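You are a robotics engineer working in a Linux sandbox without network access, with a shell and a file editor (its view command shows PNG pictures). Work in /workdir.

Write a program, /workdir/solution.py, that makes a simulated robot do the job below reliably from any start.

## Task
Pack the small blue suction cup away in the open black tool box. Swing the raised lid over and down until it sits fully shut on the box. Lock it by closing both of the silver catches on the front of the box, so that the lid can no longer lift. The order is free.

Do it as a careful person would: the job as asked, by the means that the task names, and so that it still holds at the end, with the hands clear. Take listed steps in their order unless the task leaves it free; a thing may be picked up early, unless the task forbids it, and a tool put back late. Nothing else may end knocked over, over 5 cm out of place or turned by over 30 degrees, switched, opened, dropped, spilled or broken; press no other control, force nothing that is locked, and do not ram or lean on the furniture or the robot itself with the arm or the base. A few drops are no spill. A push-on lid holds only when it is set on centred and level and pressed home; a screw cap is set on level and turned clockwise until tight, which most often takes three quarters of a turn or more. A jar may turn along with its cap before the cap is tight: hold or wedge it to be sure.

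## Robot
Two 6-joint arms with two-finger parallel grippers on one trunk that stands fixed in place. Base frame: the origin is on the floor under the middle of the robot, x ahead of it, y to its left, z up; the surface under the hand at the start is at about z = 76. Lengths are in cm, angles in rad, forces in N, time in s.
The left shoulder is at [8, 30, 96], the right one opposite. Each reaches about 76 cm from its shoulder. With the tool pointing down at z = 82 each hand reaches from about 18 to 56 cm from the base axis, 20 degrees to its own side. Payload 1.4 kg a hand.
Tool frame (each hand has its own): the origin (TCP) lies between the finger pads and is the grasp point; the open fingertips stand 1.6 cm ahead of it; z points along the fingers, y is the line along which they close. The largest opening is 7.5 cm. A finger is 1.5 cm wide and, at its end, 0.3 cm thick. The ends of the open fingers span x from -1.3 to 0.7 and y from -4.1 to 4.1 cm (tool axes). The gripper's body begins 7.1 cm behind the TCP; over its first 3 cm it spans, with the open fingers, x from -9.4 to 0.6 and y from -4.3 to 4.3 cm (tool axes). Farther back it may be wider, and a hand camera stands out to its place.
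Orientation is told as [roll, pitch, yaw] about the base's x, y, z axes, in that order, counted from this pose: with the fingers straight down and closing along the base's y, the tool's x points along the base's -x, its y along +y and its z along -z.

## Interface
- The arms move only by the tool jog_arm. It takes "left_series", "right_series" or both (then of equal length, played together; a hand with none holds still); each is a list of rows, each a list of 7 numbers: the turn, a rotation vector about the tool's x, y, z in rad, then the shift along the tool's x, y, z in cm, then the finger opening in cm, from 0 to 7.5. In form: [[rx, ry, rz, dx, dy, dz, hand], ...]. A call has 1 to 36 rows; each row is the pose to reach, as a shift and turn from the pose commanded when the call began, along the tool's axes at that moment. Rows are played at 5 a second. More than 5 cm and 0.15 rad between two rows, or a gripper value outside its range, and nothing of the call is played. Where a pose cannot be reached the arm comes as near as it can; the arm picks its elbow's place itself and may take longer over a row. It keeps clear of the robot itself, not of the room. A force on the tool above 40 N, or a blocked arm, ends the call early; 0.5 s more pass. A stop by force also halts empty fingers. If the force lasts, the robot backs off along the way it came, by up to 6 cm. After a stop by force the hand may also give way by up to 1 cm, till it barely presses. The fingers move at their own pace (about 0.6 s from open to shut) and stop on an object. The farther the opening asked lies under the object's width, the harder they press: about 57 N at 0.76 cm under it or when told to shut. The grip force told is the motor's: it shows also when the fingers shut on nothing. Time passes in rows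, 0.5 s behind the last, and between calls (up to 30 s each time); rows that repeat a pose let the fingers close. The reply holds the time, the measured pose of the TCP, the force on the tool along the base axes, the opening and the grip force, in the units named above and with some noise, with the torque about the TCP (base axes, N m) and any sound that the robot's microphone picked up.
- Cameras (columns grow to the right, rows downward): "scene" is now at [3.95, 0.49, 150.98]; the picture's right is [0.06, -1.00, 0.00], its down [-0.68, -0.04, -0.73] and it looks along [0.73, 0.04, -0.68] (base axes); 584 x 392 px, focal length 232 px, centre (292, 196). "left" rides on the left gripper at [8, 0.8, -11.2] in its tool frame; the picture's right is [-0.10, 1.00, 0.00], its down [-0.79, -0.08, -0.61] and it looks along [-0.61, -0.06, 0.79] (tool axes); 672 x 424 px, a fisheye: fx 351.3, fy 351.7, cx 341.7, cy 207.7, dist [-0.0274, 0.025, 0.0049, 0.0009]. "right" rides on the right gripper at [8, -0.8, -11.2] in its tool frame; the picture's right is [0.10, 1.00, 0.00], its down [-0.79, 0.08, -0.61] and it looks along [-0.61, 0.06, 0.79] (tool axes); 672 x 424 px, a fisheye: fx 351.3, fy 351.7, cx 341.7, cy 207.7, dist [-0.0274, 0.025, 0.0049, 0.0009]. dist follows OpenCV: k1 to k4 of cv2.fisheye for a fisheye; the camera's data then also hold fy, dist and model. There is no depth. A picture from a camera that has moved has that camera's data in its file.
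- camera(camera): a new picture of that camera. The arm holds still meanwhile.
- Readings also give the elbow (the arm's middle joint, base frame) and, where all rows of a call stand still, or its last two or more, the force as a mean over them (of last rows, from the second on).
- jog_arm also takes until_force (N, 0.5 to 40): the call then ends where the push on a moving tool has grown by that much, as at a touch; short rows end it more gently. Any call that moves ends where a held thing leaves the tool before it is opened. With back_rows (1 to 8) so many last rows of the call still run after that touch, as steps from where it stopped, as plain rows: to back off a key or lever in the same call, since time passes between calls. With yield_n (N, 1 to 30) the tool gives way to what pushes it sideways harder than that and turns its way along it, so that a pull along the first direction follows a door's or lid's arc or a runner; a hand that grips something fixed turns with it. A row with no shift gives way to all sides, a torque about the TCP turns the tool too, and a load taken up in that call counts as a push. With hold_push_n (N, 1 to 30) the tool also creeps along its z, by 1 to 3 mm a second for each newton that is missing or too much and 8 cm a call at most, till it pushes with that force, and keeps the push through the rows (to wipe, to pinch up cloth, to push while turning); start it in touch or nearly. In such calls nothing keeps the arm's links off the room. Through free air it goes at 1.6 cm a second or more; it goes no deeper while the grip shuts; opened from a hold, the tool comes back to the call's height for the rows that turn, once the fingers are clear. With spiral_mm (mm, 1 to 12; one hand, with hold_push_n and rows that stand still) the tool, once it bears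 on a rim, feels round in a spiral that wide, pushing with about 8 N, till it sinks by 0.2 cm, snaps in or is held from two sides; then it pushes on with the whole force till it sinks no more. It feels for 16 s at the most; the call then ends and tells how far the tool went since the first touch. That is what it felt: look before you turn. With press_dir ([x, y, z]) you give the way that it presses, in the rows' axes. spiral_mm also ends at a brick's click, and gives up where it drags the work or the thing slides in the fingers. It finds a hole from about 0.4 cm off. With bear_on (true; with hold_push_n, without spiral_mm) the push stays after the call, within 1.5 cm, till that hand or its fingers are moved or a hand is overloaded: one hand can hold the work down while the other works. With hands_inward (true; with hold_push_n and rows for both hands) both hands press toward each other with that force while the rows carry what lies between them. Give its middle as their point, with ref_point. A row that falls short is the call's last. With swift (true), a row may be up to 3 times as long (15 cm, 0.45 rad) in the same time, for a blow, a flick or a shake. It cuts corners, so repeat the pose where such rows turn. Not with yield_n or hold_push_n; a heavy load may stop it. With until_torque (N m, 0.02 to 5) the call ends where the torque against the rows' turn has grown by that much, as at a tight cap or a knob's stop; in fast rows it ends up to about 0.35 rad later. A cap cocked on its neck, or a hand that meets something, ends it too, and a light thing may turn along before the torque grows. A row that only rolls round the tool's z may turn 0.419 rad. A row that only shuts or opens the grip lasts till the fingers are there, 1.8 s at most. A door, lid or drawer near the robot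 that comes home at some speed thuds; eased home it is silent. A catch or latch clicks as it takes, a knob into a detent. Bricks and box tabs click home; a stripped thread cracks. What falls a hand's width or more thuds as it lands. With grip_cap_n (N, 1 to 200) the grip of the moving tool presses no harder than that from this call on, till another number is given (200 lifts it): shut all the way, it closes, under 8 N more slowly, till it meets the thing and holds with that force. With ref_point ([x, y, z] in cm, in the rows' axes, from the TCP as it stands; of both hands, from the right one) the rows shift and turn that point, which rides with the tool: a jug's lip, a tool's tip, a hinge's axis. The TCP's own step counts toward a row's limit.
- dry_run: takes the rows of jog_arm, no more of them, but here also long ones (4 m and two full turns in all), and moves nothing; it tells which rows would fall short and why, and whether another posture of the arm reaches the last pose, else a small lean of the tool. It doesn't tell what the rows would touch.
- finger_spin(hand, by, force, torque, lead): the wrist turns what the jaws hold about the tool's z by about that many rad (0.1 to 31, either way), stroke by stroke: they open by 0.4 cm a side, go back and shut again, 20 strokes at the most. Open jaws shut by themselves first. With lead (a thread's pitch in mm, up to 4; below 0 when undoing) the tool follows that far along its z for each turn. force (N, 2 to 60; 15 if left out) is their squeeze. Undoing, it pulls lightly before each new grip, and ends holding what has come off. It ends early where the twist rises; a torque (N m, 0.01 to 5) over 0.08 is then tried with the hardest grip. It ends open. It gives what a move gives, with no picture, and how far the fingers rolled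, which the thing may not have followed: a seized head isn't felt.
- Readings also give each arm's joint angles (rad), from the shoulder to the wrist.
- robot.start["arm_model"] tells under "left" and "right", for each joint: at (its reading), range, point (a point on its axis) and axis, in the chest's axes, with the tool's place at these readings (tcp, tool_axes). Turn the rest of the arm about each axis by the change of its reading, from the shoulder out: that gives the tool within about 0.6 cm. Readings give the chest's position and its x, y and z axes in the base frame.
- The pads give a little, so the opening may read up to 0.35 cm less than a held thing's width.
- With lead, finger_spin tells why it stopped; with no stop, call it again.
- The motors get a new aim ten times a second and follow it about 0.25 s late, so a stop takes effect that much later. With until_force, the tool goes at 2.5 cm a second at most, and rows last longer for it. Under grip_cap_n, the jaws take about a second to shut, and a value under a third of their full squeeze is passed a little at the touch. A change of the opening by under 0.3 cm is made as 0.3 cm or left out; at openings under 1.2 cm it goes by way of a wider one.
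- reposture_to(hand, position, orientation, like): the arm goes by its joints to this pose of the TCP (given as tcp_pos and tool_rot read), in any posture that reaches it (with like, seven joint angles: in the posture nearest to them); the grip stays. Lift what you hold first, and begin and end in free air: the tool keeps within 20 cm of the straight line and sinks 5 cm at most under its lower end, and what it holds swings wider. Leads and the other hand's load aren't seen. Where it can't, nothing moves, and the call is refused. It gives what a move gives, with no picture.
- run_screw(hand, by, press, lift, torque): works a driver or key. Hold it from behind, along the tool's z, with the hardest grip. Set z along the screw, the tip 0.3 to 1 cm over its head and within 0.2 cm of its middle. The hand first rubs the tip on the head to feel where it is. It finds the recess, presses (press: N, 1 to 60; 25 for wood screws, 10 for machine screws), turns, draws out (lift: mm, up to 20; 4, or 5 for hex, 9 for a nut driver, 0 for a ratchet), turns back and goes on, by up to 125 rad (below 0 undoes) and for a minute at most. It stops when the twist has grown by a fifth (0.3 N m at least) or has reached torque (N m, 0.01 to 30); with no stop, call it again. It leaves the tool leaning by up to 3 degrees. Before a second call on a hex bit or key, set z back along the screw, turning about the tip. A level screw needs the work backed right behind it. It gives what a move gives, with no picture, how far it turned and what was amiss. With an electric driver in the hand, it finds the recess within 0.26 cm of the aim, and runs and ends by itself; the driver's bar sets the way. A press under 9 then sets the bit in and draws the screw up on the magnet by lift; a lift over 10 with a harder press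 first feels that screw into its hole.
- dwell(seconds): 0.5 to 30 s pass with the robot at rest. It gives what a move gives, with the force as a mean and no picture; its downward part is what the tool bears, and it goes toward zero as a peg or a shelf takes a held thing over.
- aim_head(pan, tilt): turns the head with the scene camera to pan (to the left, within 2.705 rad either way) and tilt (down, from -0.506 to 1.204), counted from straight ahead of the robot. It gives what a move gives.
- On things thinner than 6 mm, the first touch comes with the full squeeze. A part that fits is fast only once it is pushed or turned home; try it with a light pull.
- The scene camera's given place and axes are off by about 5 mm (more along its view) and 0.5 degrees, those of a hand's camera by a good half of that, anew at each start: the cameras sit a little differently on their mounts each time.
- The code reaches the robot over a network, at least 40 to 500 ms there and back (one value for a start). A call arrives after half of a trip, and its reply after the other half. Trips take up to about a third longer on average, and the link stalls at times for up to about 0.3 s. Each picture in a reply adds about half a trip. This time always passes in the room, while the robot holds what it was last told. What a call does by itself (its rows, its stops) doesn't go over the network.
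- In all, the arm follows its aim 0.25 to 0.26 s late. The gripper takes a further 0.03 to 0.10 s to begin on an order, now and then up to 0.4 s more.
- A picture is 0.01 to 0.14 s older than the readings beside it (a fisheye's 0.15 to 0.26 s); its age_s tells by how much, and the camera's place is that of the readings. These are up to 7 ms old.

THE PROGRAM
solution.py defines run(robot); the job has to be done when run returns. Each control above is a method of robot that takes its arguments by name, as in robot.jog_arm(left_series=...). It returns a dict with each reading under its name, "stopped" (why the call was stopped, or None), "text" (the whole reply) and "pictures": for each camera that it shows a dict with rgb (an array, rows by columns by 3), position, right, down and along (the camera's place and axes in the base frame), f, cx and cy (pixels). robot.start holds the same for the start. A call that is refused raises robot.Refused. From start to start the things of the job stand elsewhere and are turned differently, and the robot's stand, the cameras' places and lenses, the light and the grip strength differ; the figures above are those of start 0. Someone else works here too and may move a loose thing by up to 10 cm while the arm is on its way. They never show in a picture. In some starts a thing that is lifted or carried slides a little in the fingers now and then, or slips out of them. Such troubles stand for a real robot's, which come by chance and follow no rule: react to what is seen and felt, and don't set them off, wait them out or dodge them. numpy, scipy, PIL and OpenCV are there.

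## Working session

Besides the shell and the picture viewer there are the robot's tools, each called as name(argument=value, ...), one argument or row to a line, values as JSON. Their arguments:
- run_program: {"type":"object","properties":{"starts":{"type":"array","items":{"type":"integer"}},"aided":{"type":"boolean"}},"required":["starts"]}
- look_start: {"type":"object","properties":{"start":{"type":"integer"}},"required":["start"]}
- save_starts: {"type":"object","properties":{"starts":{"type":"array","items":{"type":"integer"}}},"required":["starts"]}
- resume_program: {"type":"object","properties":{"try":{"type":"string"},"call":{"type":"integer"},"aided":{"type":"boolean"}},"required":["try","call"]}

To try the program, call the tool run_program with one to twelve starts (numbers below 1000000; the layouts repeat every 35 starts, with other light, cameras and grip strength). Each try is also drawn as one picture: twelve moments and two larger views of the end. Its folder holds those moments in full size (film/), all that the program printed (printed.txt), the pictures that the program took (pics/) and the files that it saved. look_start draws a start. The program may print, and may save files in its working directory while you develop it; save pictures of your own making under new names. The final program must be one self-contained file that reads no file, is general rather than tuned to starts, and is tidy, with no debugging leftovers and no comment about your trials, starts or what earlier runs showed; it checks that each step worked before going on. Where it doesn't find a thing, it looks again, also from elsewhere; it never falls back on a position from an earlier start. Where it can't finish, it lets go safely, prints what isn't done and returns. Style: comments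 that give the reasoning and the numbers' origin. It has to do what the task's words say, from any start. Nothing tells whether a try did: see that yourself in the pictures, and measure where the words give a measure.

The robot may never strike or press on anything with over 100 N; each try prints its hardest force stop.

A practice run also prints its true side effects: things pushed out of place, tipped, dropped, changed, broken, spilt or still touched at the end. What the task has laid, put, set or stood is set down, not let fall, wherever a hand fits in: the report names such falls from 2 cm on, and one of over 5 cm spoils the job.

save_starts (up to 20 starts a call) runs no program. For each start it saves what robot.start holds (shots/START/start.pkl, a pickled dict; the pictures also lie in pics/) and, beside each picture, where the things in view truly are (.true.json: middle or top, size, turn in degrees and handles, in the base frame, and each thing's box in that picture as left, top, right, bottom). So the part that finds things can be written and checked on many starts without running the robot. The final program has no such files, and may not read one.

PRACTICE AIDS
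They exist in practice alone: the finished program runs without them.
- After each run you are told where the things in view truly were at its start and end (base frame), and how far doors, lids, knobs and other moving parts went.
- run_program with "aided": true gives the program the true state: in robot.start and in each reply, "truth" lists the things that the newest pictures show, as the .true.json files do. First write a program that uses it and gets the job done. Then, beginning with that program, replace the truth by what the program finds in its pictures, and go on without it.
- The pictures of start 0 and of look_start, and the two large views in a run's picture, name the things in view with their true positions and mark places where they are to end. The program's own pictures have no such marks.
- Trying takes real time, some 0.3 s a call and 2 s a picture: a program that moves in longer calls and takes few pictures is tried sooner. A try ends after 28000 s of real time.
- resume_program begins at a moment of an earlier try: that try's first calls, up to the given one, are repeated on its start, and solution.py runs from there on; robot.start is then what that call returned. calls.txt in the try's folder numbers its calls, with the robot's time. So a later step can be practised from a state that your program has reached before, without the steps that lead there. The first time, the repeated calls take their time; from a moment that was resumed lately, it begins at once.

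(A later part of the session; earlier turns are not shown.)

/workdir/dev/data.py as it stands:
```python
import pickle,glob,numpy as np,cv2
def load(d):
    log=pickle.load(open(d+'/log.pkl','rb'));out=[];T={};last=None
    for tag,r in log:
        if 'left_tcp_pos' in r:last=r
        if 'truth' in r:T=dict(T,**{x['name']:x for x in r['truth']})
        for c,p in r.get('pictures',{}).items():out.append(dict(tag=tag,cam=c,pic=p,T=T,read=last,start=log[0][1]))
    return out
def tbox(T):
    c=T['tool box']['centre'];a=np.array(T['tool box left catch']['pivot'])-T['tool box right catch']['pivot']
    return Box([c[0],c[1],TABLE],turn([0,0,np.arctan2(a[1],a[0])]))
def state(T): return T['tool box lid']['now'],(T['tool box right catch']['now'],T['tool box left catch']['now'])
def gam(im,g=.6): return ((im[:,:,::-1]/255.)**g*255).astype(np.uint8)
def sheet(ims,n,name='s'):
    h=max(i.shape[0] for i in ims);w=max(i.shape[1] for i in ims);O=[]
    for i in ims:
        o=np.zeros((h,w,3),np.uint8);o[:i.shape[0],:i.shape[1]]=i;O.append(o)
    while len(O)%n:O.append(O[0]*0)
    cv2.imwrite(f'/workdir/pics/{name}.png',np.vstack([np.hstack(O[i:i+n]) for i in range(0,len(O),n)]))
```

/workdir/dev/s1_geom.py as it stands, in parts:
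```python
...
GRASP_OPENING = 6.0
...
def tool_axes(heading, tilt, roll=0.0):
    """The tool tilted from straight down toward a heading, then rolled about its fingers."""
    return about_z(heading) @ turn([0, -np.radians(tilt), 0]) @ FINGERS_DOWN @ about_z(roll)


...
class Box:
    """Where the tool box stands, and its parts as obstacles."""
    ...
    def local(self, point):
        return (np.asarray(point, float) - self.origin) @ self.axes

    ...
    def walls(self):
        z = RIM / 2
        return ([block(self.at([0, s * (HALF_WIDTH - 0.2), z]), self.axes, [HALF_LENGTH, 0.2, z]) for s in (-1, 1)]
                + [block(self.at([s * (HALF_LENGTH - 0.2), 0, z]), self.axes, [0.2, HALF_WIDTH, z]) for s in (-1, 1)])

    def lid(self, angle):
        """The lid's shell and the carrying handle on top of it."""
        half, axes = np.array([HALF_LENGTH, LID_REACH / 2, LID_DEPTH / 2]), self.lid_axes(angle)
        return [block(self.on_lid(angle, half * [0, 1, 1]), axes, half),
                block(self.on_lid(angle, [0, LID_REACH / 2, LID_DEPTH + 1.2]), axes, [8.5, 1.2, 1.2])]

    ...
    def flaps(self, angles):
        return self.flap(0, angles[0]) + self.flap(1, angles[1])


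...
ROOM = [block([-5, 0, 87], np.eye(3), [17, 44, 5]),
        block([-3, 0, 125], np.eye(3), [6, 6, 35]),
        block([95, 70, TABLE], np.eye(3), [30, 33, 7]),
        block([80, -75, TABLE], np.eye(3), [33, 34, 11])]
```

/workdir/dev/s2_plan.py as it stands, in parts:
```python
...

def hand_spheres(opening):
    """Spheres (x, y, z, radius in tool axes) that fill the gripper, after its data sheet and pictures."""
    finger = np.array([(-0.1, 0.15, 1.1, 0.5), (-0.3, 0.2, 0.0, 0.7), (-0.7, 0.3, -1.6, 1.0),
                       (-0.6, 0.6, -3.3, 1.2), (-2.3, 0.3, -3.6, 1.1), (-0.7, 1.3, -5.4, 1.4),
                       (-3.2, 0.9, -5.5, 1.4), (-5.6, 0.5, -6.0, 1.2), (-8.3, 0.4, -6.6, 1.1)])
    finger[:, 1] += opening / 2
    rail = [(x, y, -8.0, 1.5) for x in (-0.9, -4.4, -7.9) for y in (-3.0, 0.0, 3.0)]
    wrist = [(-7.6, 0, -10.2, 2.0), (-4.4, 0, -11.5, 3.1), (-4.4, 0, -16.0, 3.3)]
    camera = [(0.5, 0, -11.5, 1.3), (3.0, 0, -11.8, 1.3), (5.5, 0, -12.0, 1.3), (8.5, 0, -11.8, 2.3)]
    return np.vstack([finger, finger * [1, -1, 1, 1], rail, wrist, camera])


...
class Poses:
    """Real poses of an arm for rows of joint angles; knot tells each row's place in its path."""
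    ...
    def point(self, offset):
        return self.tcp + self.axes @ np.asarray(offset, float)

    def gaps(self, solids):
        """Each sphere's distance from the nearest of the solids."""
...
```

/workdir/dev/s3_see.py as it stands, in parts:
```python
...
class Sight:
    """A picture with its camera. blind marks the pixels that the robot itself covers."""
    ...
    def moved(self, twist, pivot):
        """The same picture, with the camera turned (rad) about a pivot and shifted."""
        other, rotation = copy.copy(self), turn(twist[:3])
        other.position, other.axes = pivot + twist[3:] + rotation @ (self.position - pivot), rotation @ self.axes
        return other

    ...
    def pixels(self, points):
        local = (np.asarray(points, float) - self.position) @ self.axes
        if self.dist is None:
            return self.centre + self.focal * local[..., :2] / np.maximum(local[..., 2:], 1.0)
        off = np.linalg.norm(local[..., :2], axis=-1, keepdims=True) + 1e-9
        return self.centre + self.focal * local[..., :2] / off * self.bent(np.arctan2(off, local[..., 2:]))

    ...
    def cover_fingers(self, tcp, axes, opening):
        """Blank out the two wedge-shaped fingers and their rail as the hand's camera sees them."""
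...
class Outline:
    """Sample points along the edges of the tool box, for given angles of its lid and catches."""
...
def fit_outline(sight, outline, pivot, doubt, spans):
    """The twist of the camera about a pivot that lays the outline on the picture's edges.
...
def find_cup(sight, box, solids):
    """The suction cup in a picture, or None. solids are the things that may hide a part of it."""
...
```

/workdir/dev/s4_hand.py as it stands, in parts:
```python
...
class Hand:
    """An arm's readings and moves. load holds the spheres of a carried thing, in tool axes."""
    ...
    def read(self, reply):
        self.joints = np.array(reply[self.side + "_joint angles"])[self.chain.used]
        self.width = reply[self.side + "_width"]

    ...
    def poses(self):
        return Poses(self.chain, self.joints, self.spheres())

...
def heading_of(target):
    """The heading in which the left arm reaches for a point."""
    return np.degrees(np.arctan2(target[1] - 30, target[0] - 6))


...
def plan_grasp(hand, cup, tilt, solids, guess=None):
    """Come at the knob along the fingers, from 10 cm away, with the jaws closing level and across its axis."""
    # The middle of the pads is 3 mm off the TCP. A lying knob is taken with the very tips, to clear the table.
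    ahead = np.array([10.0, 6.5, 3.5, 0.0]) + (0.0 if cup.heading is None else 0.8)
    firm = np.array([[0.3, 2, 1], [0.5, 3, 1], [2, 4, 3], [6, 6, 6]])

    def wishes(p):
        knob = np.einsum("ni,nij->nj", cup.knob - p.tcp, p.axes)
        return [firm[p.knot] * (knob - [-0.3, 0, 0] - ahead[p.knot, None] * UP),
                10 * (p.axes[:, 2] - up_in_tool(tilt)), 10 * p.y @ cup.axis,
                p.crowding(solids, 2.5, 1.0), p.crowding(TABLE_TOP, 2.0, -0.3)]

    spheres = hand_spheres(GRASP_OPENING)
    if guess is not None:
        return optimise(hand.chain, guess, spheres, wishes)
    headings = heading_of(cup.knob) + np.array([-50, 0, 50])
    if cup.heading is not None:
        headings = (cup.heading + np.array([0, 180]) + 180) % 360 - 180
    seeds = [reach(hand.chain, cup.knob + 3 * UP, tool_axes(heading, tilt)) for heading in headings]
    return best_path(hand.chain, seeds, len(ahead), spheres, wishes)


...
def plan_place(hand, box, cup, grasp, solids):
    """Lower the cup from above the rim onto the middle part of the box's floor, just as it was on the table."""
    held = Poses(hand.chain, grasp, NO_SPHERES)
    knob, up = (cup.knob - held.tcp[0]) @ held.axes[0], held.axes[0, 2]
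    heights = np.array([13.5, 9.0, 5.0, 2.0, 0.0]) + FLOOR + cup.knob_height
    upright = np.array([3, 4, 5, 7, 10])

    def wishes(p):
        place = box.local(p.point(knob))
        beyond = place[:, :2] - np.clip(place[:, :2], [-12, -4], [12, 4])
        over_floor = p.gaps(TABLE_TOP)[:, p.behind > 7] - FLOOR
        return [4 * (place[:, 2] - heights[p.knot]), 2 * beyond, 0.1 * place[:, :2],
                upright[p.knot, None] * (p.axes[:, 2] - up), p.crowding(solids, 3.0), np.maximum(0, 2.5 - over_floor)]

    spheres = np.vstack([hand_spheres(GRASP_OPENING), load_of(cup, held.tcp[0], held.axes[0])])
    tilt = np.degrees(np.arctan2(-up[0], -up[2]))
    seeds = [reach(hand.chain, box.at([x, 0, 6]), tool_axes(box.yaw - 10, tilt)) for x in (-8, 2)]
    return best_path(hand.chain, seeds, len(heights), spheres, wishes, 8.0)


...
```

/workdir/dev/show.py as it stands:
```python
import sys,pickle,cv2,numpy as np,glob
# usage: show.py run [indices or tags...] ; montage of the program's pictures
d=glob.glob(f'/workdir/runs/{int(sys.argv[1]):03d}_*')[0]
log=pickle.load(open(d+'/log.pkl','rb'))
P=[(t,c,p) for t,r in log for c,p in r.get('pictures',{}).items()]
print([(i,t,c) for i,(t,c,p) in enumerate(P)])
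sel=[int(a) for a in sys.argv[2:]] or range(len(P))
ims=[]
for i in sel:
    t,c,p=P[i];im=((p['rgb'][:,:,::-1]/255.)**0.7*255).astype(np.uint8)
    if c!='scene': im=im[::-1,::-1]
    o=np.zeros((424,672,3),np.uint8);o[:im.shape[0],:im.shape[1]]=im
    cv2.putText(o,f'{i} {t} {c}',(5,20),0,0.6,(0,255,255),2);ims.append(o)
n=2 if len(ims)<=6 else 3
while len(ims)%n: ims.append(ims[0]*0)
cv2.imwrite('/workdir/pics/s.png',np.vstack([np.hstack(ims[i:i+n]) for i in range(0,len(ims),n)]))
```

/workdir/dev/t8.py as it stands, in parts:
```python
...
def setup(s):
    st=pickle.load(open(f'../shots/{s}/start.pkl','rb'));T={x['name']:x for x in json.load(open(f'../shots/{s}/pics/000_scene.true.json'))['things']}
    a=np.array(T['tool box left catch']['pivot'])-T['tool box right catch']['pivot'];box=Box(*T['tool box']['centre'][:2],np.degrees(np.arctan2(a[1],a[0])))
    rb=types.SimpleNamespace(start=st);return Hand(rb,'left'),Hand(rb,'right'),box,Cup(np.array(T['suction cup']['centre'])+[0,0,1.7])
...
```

```bash
cd /workdir/runs; cut -c1-170 011_start12/notes.txt; echo; head -24 011_start9/notes.txt | cut -c1-150; wc -l ../dev/s?_*.py
```

```text
2 survey [50.21 -2.87] 1.82 360 0.74 None
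2 cup ([61.18 13.21 79.8 ] None) | [49.4,-3.0,82.1] [60.6,13.2,78.1] 105.0 100.0 100.0
6 survey [50.17 -2.98] 1.92 385 0.75 0.15
6 cup ([61.12 13.09 79.8 ] None) | [49.4,-3.0,82.1] [60.6,13.2,78.1] 105.0 100.0 100.0
9 look [-0.38  1.38  0.86] [0.39 0.49 0.01] 249 0.74
9 cup None | [49.4,-3.0,82.1] [60.6,13.2,78.1] 105.0 100.0 100.0
12 look [ 0.1   0.46 -0.25] [ 0.09 -0.38 -0.01] 217 0.73
12 cup None | [49.4,-3.0,82.1] [60.6,13.2,78.1] 105.0 100.0 100.0
15 look [ 0.21  0.18 -0.37] [0.07 0.29 0.14] 240 0.71
15 cup None | [49.4,-3.0,82.1] [60.6,13.2,78.1] 105.0 100.0 100.0
18 look [0.24 0.4  0.25] [ 0.13 -0.18 -0.34] 226 0.61
18 cup None | [49.4,-3.0,82.1] [60.6,13.2,78.1] 105.0 100.0 100.0
21 look [-0.13 -0.72  0.36] [-0.01 -0.18  0.52] 209 0.74
21 cup None | [49.4,-3.0,82.1] [60.6,13.2,78.1] 105.0 100.0 100.0
24 look [-0.12  0.07  0.21] [-0.1   0.2  -0.03] 262 0.66
24 cup ([62.23 12.41 79.39] None) | [49.4,-3.0,82.1] [60.6,13.2,78.1] 105.0 100.0 100.0
24 grasp plan 50 6.55 | [49.4,-3.0,82.1] [60.6,13.2,78.1] 105.0 100.0 100.0
27 look [ 1.87  0.16 -0.49] [ 0.24 -0.09  0.3 ] 198 0.64
27 cup ([61.55 12.59 79.82] None) | [49.4,-3.0,82.1] [60.6,13.2,78.1] 105.0 100.0 100.0
31 look [ 0.    0.12 -0.03] [-0.12  0.25 -0.35] 105 0.65
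31 cup ([61.46 11.78 79.31] None) | [49.4,-3.0,82.1] [60.6,13.2,78.1] 105.0 100.0 100.0
35 grasp | [49.4,-3.0,82.1] [60.6,13.2,78.1] 105.0 100.0 100.0
38 lifted 3.24 None | [49.7,2.7,83.2] [60.1,14.8,78.5] 105.0 100.0 91.1
40 survey [50.87  0.36] 4.79 394 0.61 4.31
40 place plan 1.73 | [49.7,2.7,83.2] [60.1,14.8,78.5] 105.0 100.0 91.0
41   ! stopped in row 15 (left hand): the arm was blocked; the commanded pose is now the measured one ['stops so far: 1', 'stopped in row 15 (left hand): the arm was bloc
42   !  ['stops so far: 1']  
43   ! stopped in row 2 (left hand): the arm was blocked; the commanded pose is now the measured one ['stops so far: 2', 'stopped in row 2 (left hand): the arm was blocke
44   !  ['stops so far: 2']  
45   ! stopped in row 2 (left hand): the arm was blocked; the commanded pose is now the measured one ['stops so far: 3', 'stopped in row 2 (left hand): the arm was blocke
46   !  ['stops so far: 3']  
46 end | [57.2,-13.0,86.7] [60.8,19.3,77.4] 105.0 100.0 100.0

2 survey [52.51 -4.65] -0.49 354 0.75 None
2 cup None | [52.0,-5.0,82.1] [44.9,9.4,78.1] 105.0 100.0 100.0
6 survey [52.4  -4.71] -0.14 385 0.76 0.22
6 cup None | [52.0,-5.0,82.1] [44.9,9.4,78.1] 105.0 100.0 100.0
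9 look [-0.16 -1.18 -0.49] [1.07 0.83 0.11] 257 0.78
9 cup ([45.71  9.71 79.6 ] None) | [52.0,-5.0,82.1] [44.9,9.4,78.1] 105.0 100.0 100.0
9 grasp plan 50 2.29 | [52.0,-5.0,82.1] [44.9,9.4,78.1] 105.0 100.0 100.0
12 look [ 0.11 -0.29 -0.11] [-0.1  -0.94  0.2 ] 196 0.62
12 cup ([45.82 10.95 80.39] None) | [52.0,-5.0,82.1] [44.9,9.4,78.1] 105.0 100.0 100.0
18 look [0.31 0.   0.27] [0.04 0.33 0.11] 112 0.65
18 cup ([44.98  9.1  79.36] None) | [52.0,-5.0,82.1] [44.9,9.4,78.1] 105.0 100.0 100.0
21 survey [52.52 -4.81] -0.21 385 0.76 0.26
21 cup None | [52.0,-5.0,82.1] [44.9,9.4,78.1] 105.0 100.0 100.0
24 look [-0.05  0.25 -0.38] [ 0.04  0.69 -0.17] 244 0.79
24 cup ([45.75  9.8  79.68] None) | [52.0,-5.0,82.1] [44.9,9.4,78.1] 105.0 100.0 100.0
24 grasp plan 50 2.05 | [52.0,-5.0,82.1] [44.9,9.4,78.1] 105.0 100.0 100.0
27 look [-0.09 -0.3   0.09] [-0.15 -1.   -0.02] 199 0.58
27 cup ([45.79 11.53 80.16] None) | [52.0,-5.0,82.1] [44.9,9.4,78.1] 105.0 100.0 100.0
33 look [ 0.1  -0.49  0.48] [-0.04 -0.82 -0.01] 101 0.66
33 cup ([44.8   8.74 79.15] None) | [52.0,-5.0,82.1] [44.9,9.4,78.1] 105.0 100.0 100.0
36 survey [52.65 -4.8 ] -0.18 385 0.77 0.29
36 cup None | [52.0,-5.0,82.1] [44.9,9.4,78.1] 105.0 100.0 100.0
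39 look [-0.19  0.54 -0.41] [ 0.15  0.88 -0.03] 243 0.79
39 cup ([45.69  9.84 79.68] None) | [52.0,-5.0,82.1] [44.9,9.4,78.1] 105.0 100.0 100.0
  162 ../dev/s1_geom.py
  188 ../dev/s2_plan.py
  337 ../dev/s3_see.py
  221 ../dev/s4_hand.py
  291 ../dev/s5_job.py
 1199 total
```

View /workdir/runs/011_start12/film.png

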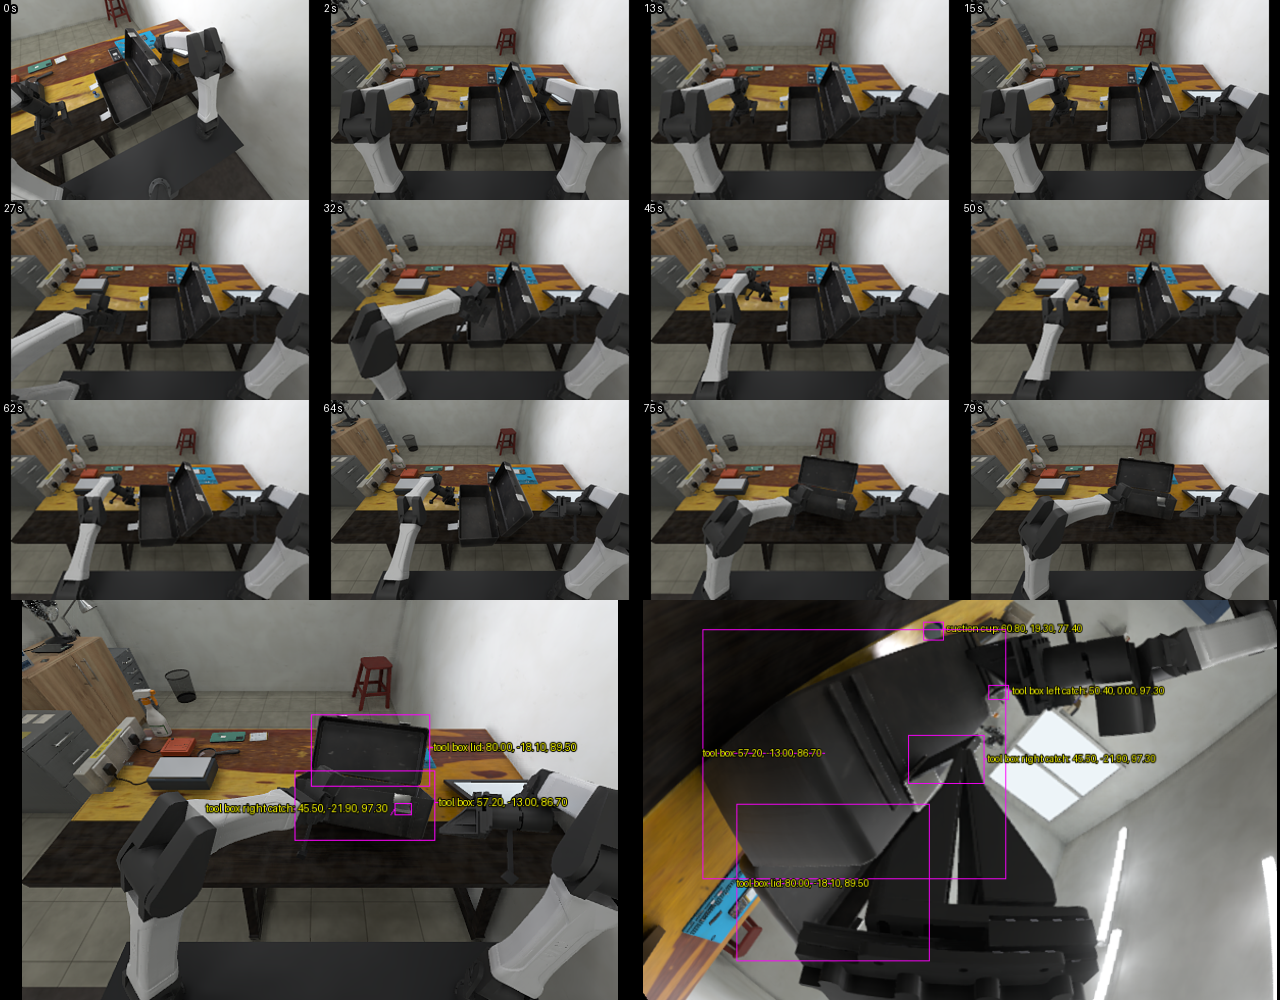

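```bash
cd /workdir/dev; sed -i "s#^d=glob.*#d=glob.glob('/workdir/runs/%03d_start%s'%(int(sys.argv[1].split('_')[0]),sys.argv[1].split('_')[1] if '_' in sys.argv[1] else '*'))[0]#; s#^print(\[(i,t,c).*#print(' '.join(f'{i}:{t}{c[0]}' for i,(t,c,p) in enumerate(P)))#" show.py; python show.py 11_12 5 6 10 11 12 13
```

```text
0:starts 1:startr 2:startl 3:2s 4:6s 5:9l 6:12l 7:15l 8:18l 9:21l 10:24l 11:27l 12:31l 13:38l 14:40s
```

View /workdir/pics/s.png

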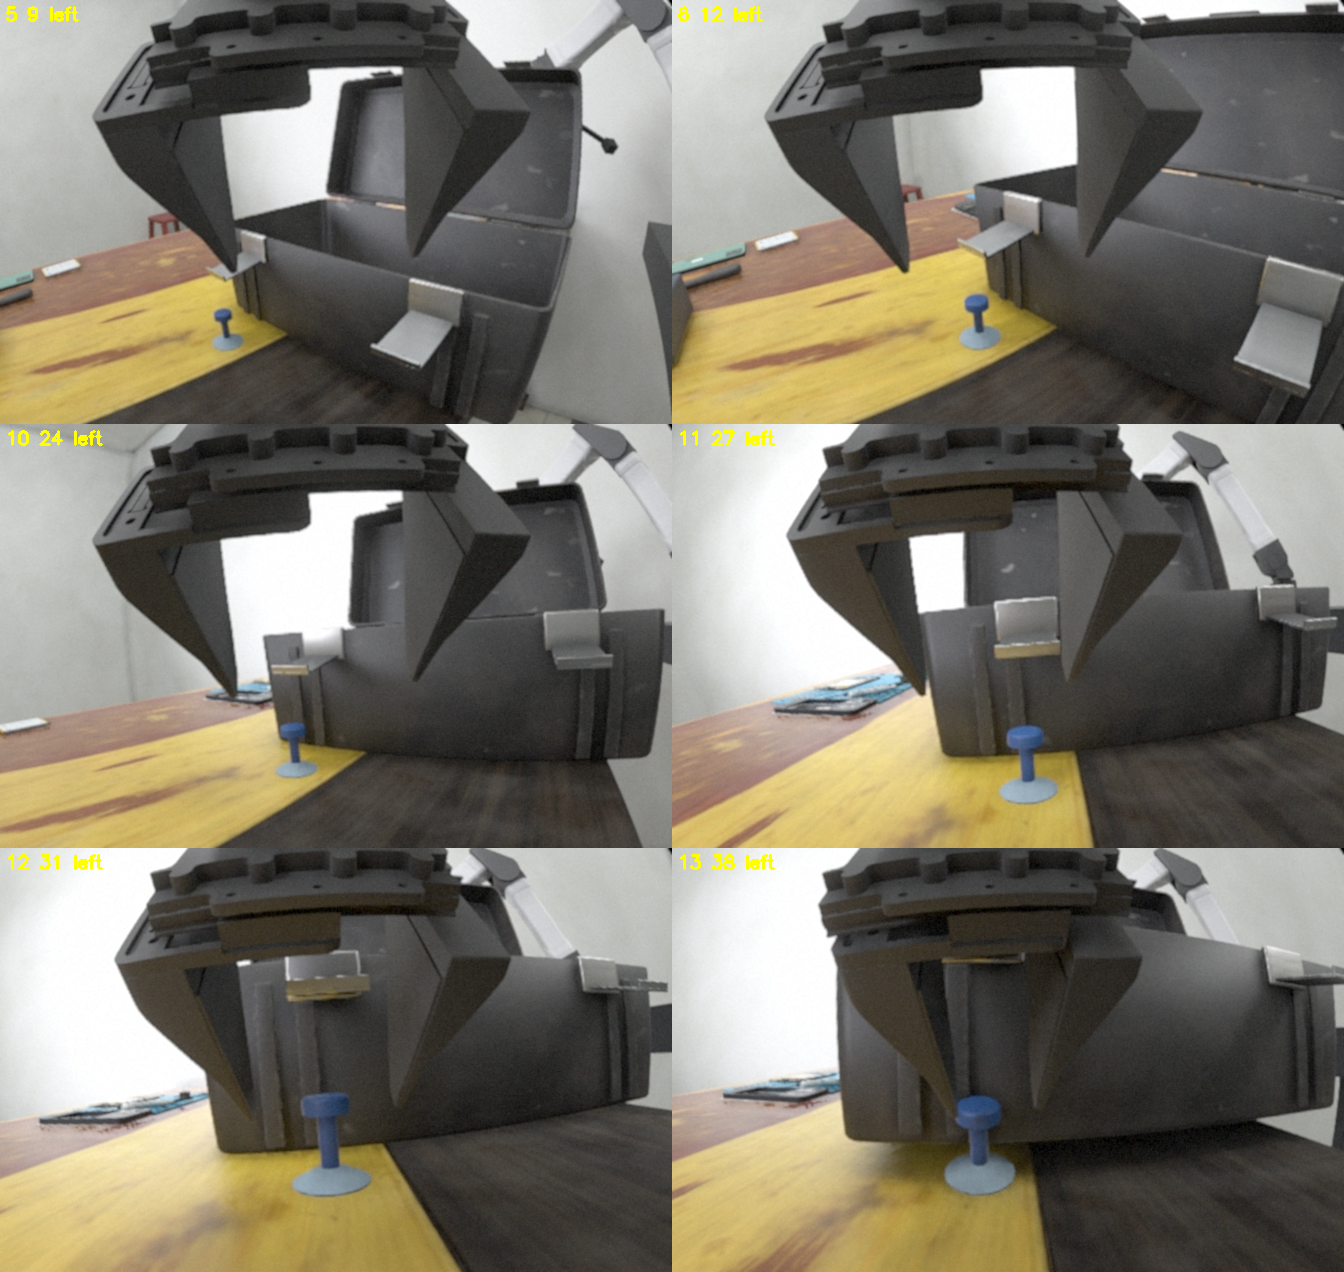

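```bash
cd /workdir/dev; export OMP_NUM_THREADS=1; cat > lib.py <<'EOF'
for f in('s1_geom','s2_plan','s3_see','s4_hand'):exec(open(f+'.py').read())
import json,pickle,time,sys,types,glob
from data import load,gam,sheet,state
np.set_printoptions(suppress=True,linewidth=200,precision=2)
def tbox(T):
    c=T['tool box']['centre'];a=np.array(T['tool box left catch']['pivot'])-T['tool box right catch']['pivot']
    return Box(c[0],c[1],np.degrees(np.arctan2(a[1],a[0])))
def hand_at(D,side='left'):
    h=Hand(types.SimpleNamespace(start=D['start']),side);h.read(D['read']);h.opening=h.width;return h
def matched(D):
    b=tbox(D['T']);lid,cs=state(D['T']);v=Sight(D['pic']);h=hand_at(D);p=h.poses();tcp=p.tcp[0]
    v.cover_fingers(tcp,p.axes[0],h.width);o=Outline(b,float(lid),cs)
    tw=fit_outline(v,o,tcp,np.diag([.045]*3+[.8]*3)**2,(45,20,10,6));m=v.moved(tw,tcp)
    return b,m,o,tw,v,h
EOF
cat > v10.py <<'EOF'
from lib import *
import os
print(os.listdir('../runs/007_start8/pics'))
ims=[]
for f in sorted(glob.glob('../runs/007_start8/pics/*scene.png'))[1:]:
    im=cv2.imread(f);ims.append(cv2.resize(im[60:360,130:460],None,fx=1.4,fy=1.4,interpolation=cv2.INTER_CUBIC))
D=load('../runs/011_start12')[4];v=Sight(D['pic']);h=hand_at(D,'right');p=h.poses();u,w=v.pixels(p.point([-3,0,-5])[0]).astype(int)
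im=cv2.resize(gam(v.rgb[w-30:w+30,u-33:u+33]),None,fx=7,fy=7,interpolation=cv2.INTER_CUBIC);ims.append(im.copy())
for c,r in zip(p.centres[0],p.radii):
    q=(v.pixels(c)-[u-33,w-30]+.5)*7;cv2.circle(im,tuple(q.astype(int)),int(7*r*v.focal[0]/((c-v.position)@v.axes[:,2])),(0,255,255),1)
ims.append(im);sheet(ims,3)
EOF
python v10.py
```

```text
['000_scene.png', '010_scene.png', '000_left.json', '000_left.png', '008_left.png', '007_scene.png', '000_scene.json', '011_left.png', '008_left.json', '000_right.png', '011_left.json', '007_scene.json', '004_scene.json', '010_scene.json', '005_left.json', '004_scene.png', '005_left.png', '000_right.json']
```

View /workdir/pics/s.png

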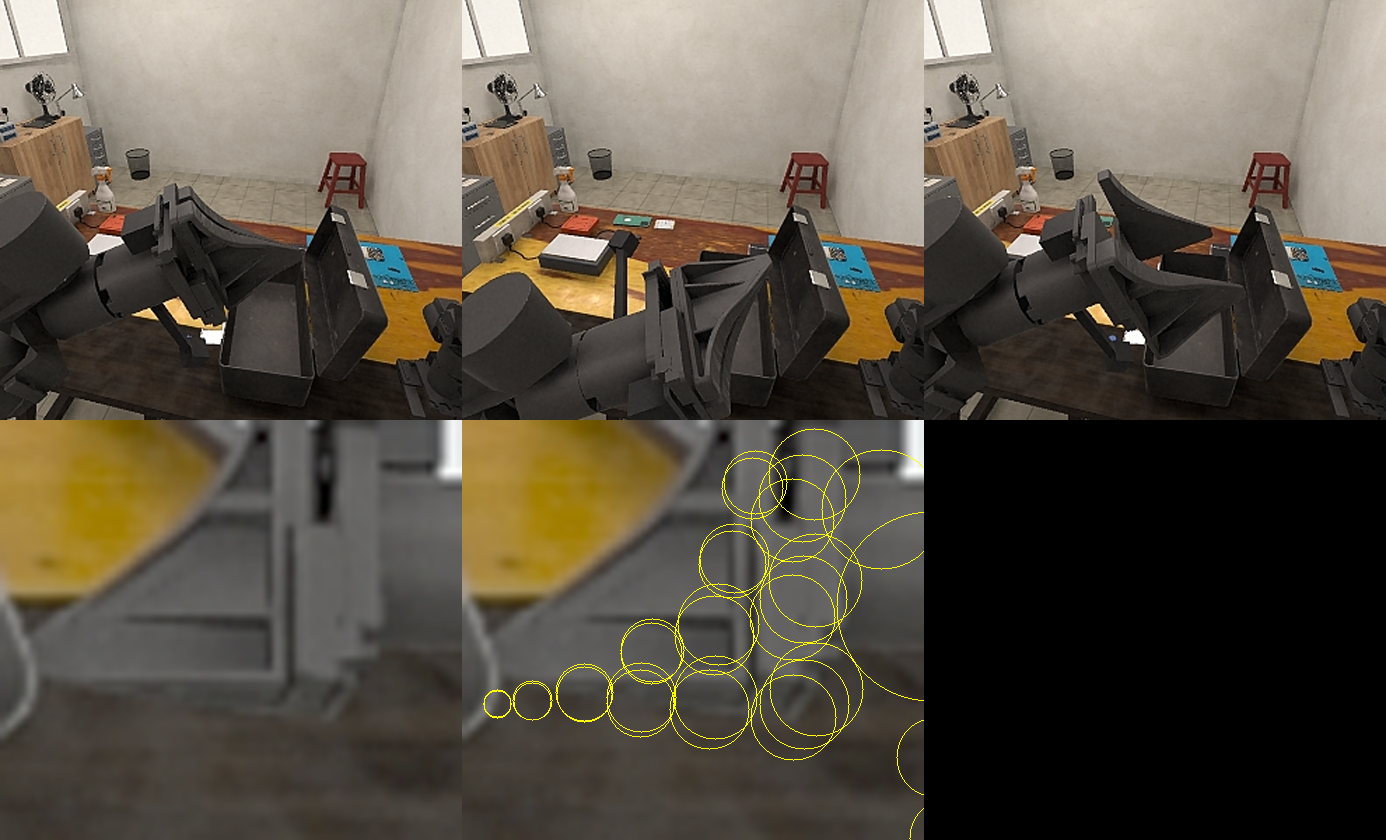

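```bash
cd /workdir/dev; export OMP_NUM_THREADS=1; python - <<'EOF'
s=open('s2_plan.py').read()
a=s.index("    finger = np.array([(-0.1");b=s.index("    finger[:, 1] +=")
s=s[:a]+'''    finger = np.array([(-0.1, 0.15, 1.1, 0.5), (-0.3, 0.2, 0.0, 0.8), (-0.3, 0.3, -1.6, 0.9), (-1.6, 0.2, -2.1, 0.8),
                       (-0.6, 0.6, -3.5, 1.2), (-3.0, 0.3, -3.9, 1.0), (-0.7, 1.3, -5.4, 1.4),
                       (-3.0, 0.9, -5.6, 1.4), (-5.3, 0.5, -5.9, 1.2), (-8.3, 0.4, -6.6, 1.1)])
'''+s[b:]
s=s.replace('''def hand_spheres(opening):
    """Spheres (x, y, z, radius in tool axes) that fill the gripper, after its data sheet and pictures."""''','''def hand_spheres(*openings):
    """Spheres (x, y, z, radius in tool axes) that fill the gripper at each opening, after its data sheet and pictures."""''')
s=s.replace('''    finger[:, 1] += opening / 2
''','''    finger = np.vstack([finger + [0, opening / 2, 0, 0] for opening in openings])
''')
open('s2_plan.py','w').write(s)
s=open('s4_hand.py').read()
s=s.replace('''    spheres = hand_spheres(GRASP_OPENING)
    if guess''','''    # What lies between the open fingers' tall wedges, a flap for one, would be clamped as they shut.
    spheres = hand_spheres(GRASP_OPENING, 1.5)
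    if guess''')
s=s.replace("    headings = heading_of(cup.knob) + np.array([-50, 0, 50])","    headings = heading_of(cup.knob) + np.array([-50, 0, 50] if tilt >= 0 else [-90, 90])")
s=s.replace('''tool_axes(box.yaw - 10, tilt)) for x in (-8, 2)]''','''tool_axes(box.yaw + heading, tilt))
             for x, heading in (((-8, -10), (2, -10)) if tilt > -10 else ((-8, 70), (-2, 70)))]''')
open('s4_hand.py','w').write(s)
EOF
cat > t9.py <<'EOF'
from t8 import *
for s in (9,12,3,29,21,7,22):
    L,R,box,cup=setup(s);B=box.walls()+box.lid(105.)+box.flaps((100,100))+ROOM
    out=[]
    for tilt in (-35,-20,0,20,40,50,55):
        G,cg=plan_grasp(L,cup,tilt,B);P,cp=plan_place(L,box,cup,G[-1],B);pg=Poses(L.chain,G,hand_spheres(6,1.5))
        out.append(f'{tilt}:{cg:.0f}+{cp:.0f} g{pg.gaps(B).min():.1f} h{np.degrees(np.arctan2(-pg.x[-1,1],-pg.x[-1,0])):.0f}')
    print(s,box.local(cup.knob)[:2],' | '.join(out))
EOF
python t9.py
cat > t10.py <<'EOF'
from lib import *
D=load('../runs/011_start12')[5];b,sight,o,tw,v,h=matched(D)
blue = sight.log[..., 2] - sight.log[..., 0]
green = sight.log[..., 1] - (sight.log[..., 2] + sight.log[..., 0]) / 2
grey = (np.abs(blue) < 0.35) & (np.abs(green) < 0.15) & (sight.rgb.max(2) < 245)
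blue, green = blue - np.median(blue[grey]), green - np.median(green[grey])
k=np.array(D['T']['suction cup']['centre'])+[0,0,1.7];u,w=np.rint(sight.pixels(k)).astype(int)
print((np.c_[blue[w-8:w+36:3,u-12:u+15:3],green[w-8:w+36:3,u-12:u+15:3]]*100).astype(int))
f=fit_cup
def fit_cup(*a):
    r=f(*a);print(a[2:4],r[0].knob-k,r[0].heading,r[1]);return r
import lib;lib.fit_cup=fit_cup
find_cup(sight,b,b.walls()+b.flaps((100,100)))
EOF
python t10.py
```

```text
9 [-7.1 14.4] -35:0+68 g1.2 h52 | -20:1+58 g1.1 h44 | 0:12+6 g0.6 h41 | 20:29+1 g-0.2 h-127 | 40:9+1 g0.2 h-121 | 50:5+2 g0.4 h-118 | 55:4+2 g0.4 h-117
12 [11.8 15.8] -35:1+84 g1.8 h94 | -20:5+57 g0.9 h95 | 0:35+52 g0.3 h96 | 20:48+2 g0.1 h-91 | 40:14+2 g0.5 h-91 | 50:7+2 g0.6 h-91 | 55:6+2 g0.7 h-91
3 [-19.5  14.7] -35:1+139 g2.1 h96 | -20:1+11 g1.1 h94 | 0:2+18 g0.8 h89 | 20:8+10 g1.0 h74 | 40:1+2 g1.9 h-74 | 50:1+1 g2.0 h-80 | 55:1+1 g2.1 h-83
29 [-1.2 14.3] -35:0+140 g2.3 h95 | -20:1+10 g1.9 h99 | 0:21+11 g1.6 h96 | 20:12+4 g0.6 h-62 | 40:1+1 g1.6 h-81 | 50:0+1 g2.5 h-84 | 55:0+2 g2.5 h-85
21 [-15.4  18.4] -35:0+68 g2.3 h65 | -20:1+56 g2.3 h80 | 0:18+2 g0.3 h-40 | 20:2+1 g1.1 h-46 | 40:1+1 g2.1 h-84 | 50:1+1 g2.0 h-101 | 55:1+2 g2.0 h-106
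7 [-12.5  18.1] -35:0+140 g2.3 h66 | -20:0+11 g2.3 h83 | 0:2+19 g1.3 h97 | 20:9+7 g0.7 h-82 | 40:1+1 g1.5 h-82 | 50:0+1 g2.2 h-92 | 55:0+2 g2.2 h-99
22 [ 1.6 17.8] -35:0+130 g4.8 h105 | -20:1+65 g4.7 h107 | 0:42+3 g0.2 h-127 | 20:2+4 g2.4 h-13 | 40:0+1 g3.8 h-66 | 50:0+1 g5.3 h-72 | 55:1+2 g5.4 h-71
[[-117 -111 -101  -68   16   21  -43  -74  -97   41   40   34   19   -2   -5   11   22   31]
 [-122 -109  -80   -8   60   62   44    1  -74   43   38   25    1   -6   -4   -9   -1   23]
 [-115 -102  -51   70   72   68   69   50  -48   40   35   16   -7   -8   -8   -8  -10   13]
 [-117 -100  -37   68   77   78   78   55  -42   40   34    9   -7   -8   -9   -7  -10   10]
 [-110 -104  -58   21   51   47   25  -22  -79   37   35   16   -4   -8   -7   -5    5   25]
 [-103 -104  -94  -72  -60  -61  -71  -91 -105   34   35   31   23   18   17   22   30   36]
 [ -95 -102 -103 -101 -100 -100 -103 -101 -102   30   35   35   34   34   34   35   33   34]
 [ -91  -98 -108 -106 -104 -102 -103 -100 -102   28   34   37   37   35   33   34   34   35]
 [ -87  -99 -111 -108 -104 -102 -103 -103 -104   24   31   37   36   35   36   35   36   37]
 [ -76  -92 -101 -102 -102 -105 -104 -103 -103   20   29   34   34   35   37   36   36   37]
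 [ -64  -89  -99 -103 -103 -105 -104 -104 -101   16   29   34   35   36   36   37   36   35]
 [ -57  -84  -95 -102 -100 -103 -103 -102 -103   13   25   32   35   34   35   36   35   37]
 [ -49  -80  -94 -105 -102 -103 -100 -102 -100   10   23   32   37   36   35   36   36   34]
 [ -44  -82  -91 -100  -95  -97  -97  -98  -97    8   24   31   34   32   34   33   34   32]
 [ -41  -64  -76  -69  -70  -89  -91  -92  -96    6   16   24   22   22   28   30   31   31]]
([np.float64(448.61682242990656), np.float64(108.16822429906541)], np.float64(43.39653352418385)) [ 0.85 -0.03 -0.45] None 0.16905930979183306
```

```bash
cd /workdir/dev; export OMP_NUM_THREADS=1; grep -hE "cup|grasp|lifted|placed|!|low|down" ../runs/011_start6/notes.txt ../runs/011_start33/notes.txt | cut -c1-120; cat > v11.py <<'EOF'
from lib import *
ims=[]
for d,tags in(('011_start6',None),('011_start33',None)):
    n=[l.split()[0] for l in open(f'../runs/{d}/notes.txt') if 'lifted' in l][0];Ds=[D for D in load('../runs/'+d) if D['cam']=='left']
    i=[D['tag'] for D in Ds].index(n)
    for D in Ds[i-1:i+2]:ims.append(cv2.resize(gam(D['pic']['rgb'][::-1,::-1][124:,180:480],.7),None,fx=1.5,fy=1.5))
sheet(ims,3)
EOF
python v11.py
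```

```text
2 cup ([53.9  18.69 79.8 ] None) | [57.6,-18.2,82.1] [54.0,18.7,78.1] 105.0 100.0 100.0
6 cup ([53.98 18.48 79.8 ] None) | [57.6,-18.2,82.1] [54.0,18.7,78.1] 105.0 100.0 100.0
9 cup None | [57.6,-18.2,82.1] [54.0,18.7,78.1] 105.0 100.0 100.0
12 cup ([54.33 19.45 80.07] None) | [57.6,-18.2,82.1] [54.0,18.7,78.1] 105.0 100.0 100.0
12 grasp plan 50 0.25 | [57.6,-18.2,82.1] [54.0,18.7,78.1] 105.0 100.0 100.0
15 cup ([54.48 19.77 79.84] None) | [57.6,-18.2,82.1] [54.0,18.7,78.1] 105.0 100.0 100.0
20 cup ([54.91 20.95 79.27] None) | [57.6,-18.2,82.1] [54.0,18.7,78.1] 105.0 100.0 100.0
23 grasp | [57.6,-18.2,82.1] [54.0,18.7,78.1] 105.0 100.0 100.0
26 lifted 1.15 None | [57.6,-18.2,82.1] [49.5,12.8,83.6] 105.0 100.0 100.0
31 placed | [57.6,-18.2,82.1] [52.8,-17.7,78.9] 105.0 100.0 100.0
35 cup ([ 54.69 -18.46  79.88] None) | [57.6,-18.2,82.2] [52.8,-17.7,78.5] 105.0 100.0 100.0
55 low | [57.6,-18.2,82.2] [52.8,-17.7,78.5] 3.8 100.0 100.0
57   !  ['heard: thud']  
58 down | [57.5,-18.0,82.2] [52.7,-17.5,78.5] -0.0 100.0 100.0
69   !  ['heard: click']  
82   !  ['heard: click']  
2 cup ([49.29 29.45 79.8 ] None) | [58.4,-5.7,82.1] [49.3,28.6,78.1] 105.0 100.0 100.0
6 cup ([49.48 29.39 79.8 ] None) | [58.4,-5.7,82.1] [49.3,28.6,78.1] 105.0 100.0 100.0
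9 cup None | [58.4,-5.7,82.1] [49.3,28.6,78.1] 105.0 100.0 100.0
12 cup ([49.26 29.06 79.47] None) | [58.4,-5.7,82.1] [49.3,28.6,78.1] 105.0 100.0 100.0
12 grasp plan 50 0.23 | [58.4,-5.7,82.1] [49.3,28.6,78.1] 105.0 100.0 100.0
15 cup ([48.83 28.15 80.08] None) | [58.4,-5.7,82.1] [49.3,28.6,78.1] 105.0 100.0 100.0
19 cup ([48.79 26.33 79.37] None) | [58.4,-5.7,82.1] [49.3,28.6,78.1] 105.0 100.0 100.0
22 cup ([49.48 29.2  79.8 ] None) | [58.4,-5.7,82.1] [49.3,28.6,78.1] 105.0 100.0 100.0
25 cup None | [58.4,-5.7,82.1] [49.3,28.6,78.1] 105.0 100.0 100.0
28 cup ([49.33 29.11 79.53] None) | [58.4,-5.7,82.1] [49.3,28.6,78.1] 105.0 100.0 100.0
28 grasp plan 50 0.23 | [58.4,-5.7,82.1] [49.3,28.6,78.1] 105.0 100.0 100.0
31 cup ([48.88 28.11 80.08] None) | [58.4,-5.7,82.1] [49.3,28.6,78.1] 105.0 100.0 100.0
37 cup ([48.88 27.46 79.67] None) | [58.4,-5.7,82.1] [49.3,28.6,78.1] 105.0 100.0 100.0
39 grasp | [58.4,-5.7,82.1] [49.3,28.6,78.1] 105.0 100.0 100.0
42 lifted 1.23 None | [58.4,-5.7,82.1] [47.5,36.0,84.0] 105.0 100.0 100.0
47 placed | [58.4,-5.7,82.2] [56.4,-5.5,78.6] 105.0 100.0 100.0
51 cup ([58.75 -5.56 80.69] None) | [58.4,-5.7,82.2] [56.3,-5.4,78.5] 105.0 100.0 100.0
70 low | [58.4,-5.7,82.2] [56.3,-5.4,78.5] 5.7 100.0 100.0
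72   !  ['heard: thud']  
73 down | [58.4,-5.5,82.2] [56.3,-5.2,78.5] -0.0 100.0 100.0
86   !  ['heard: click']  
100   !  ['heard: click']  
```

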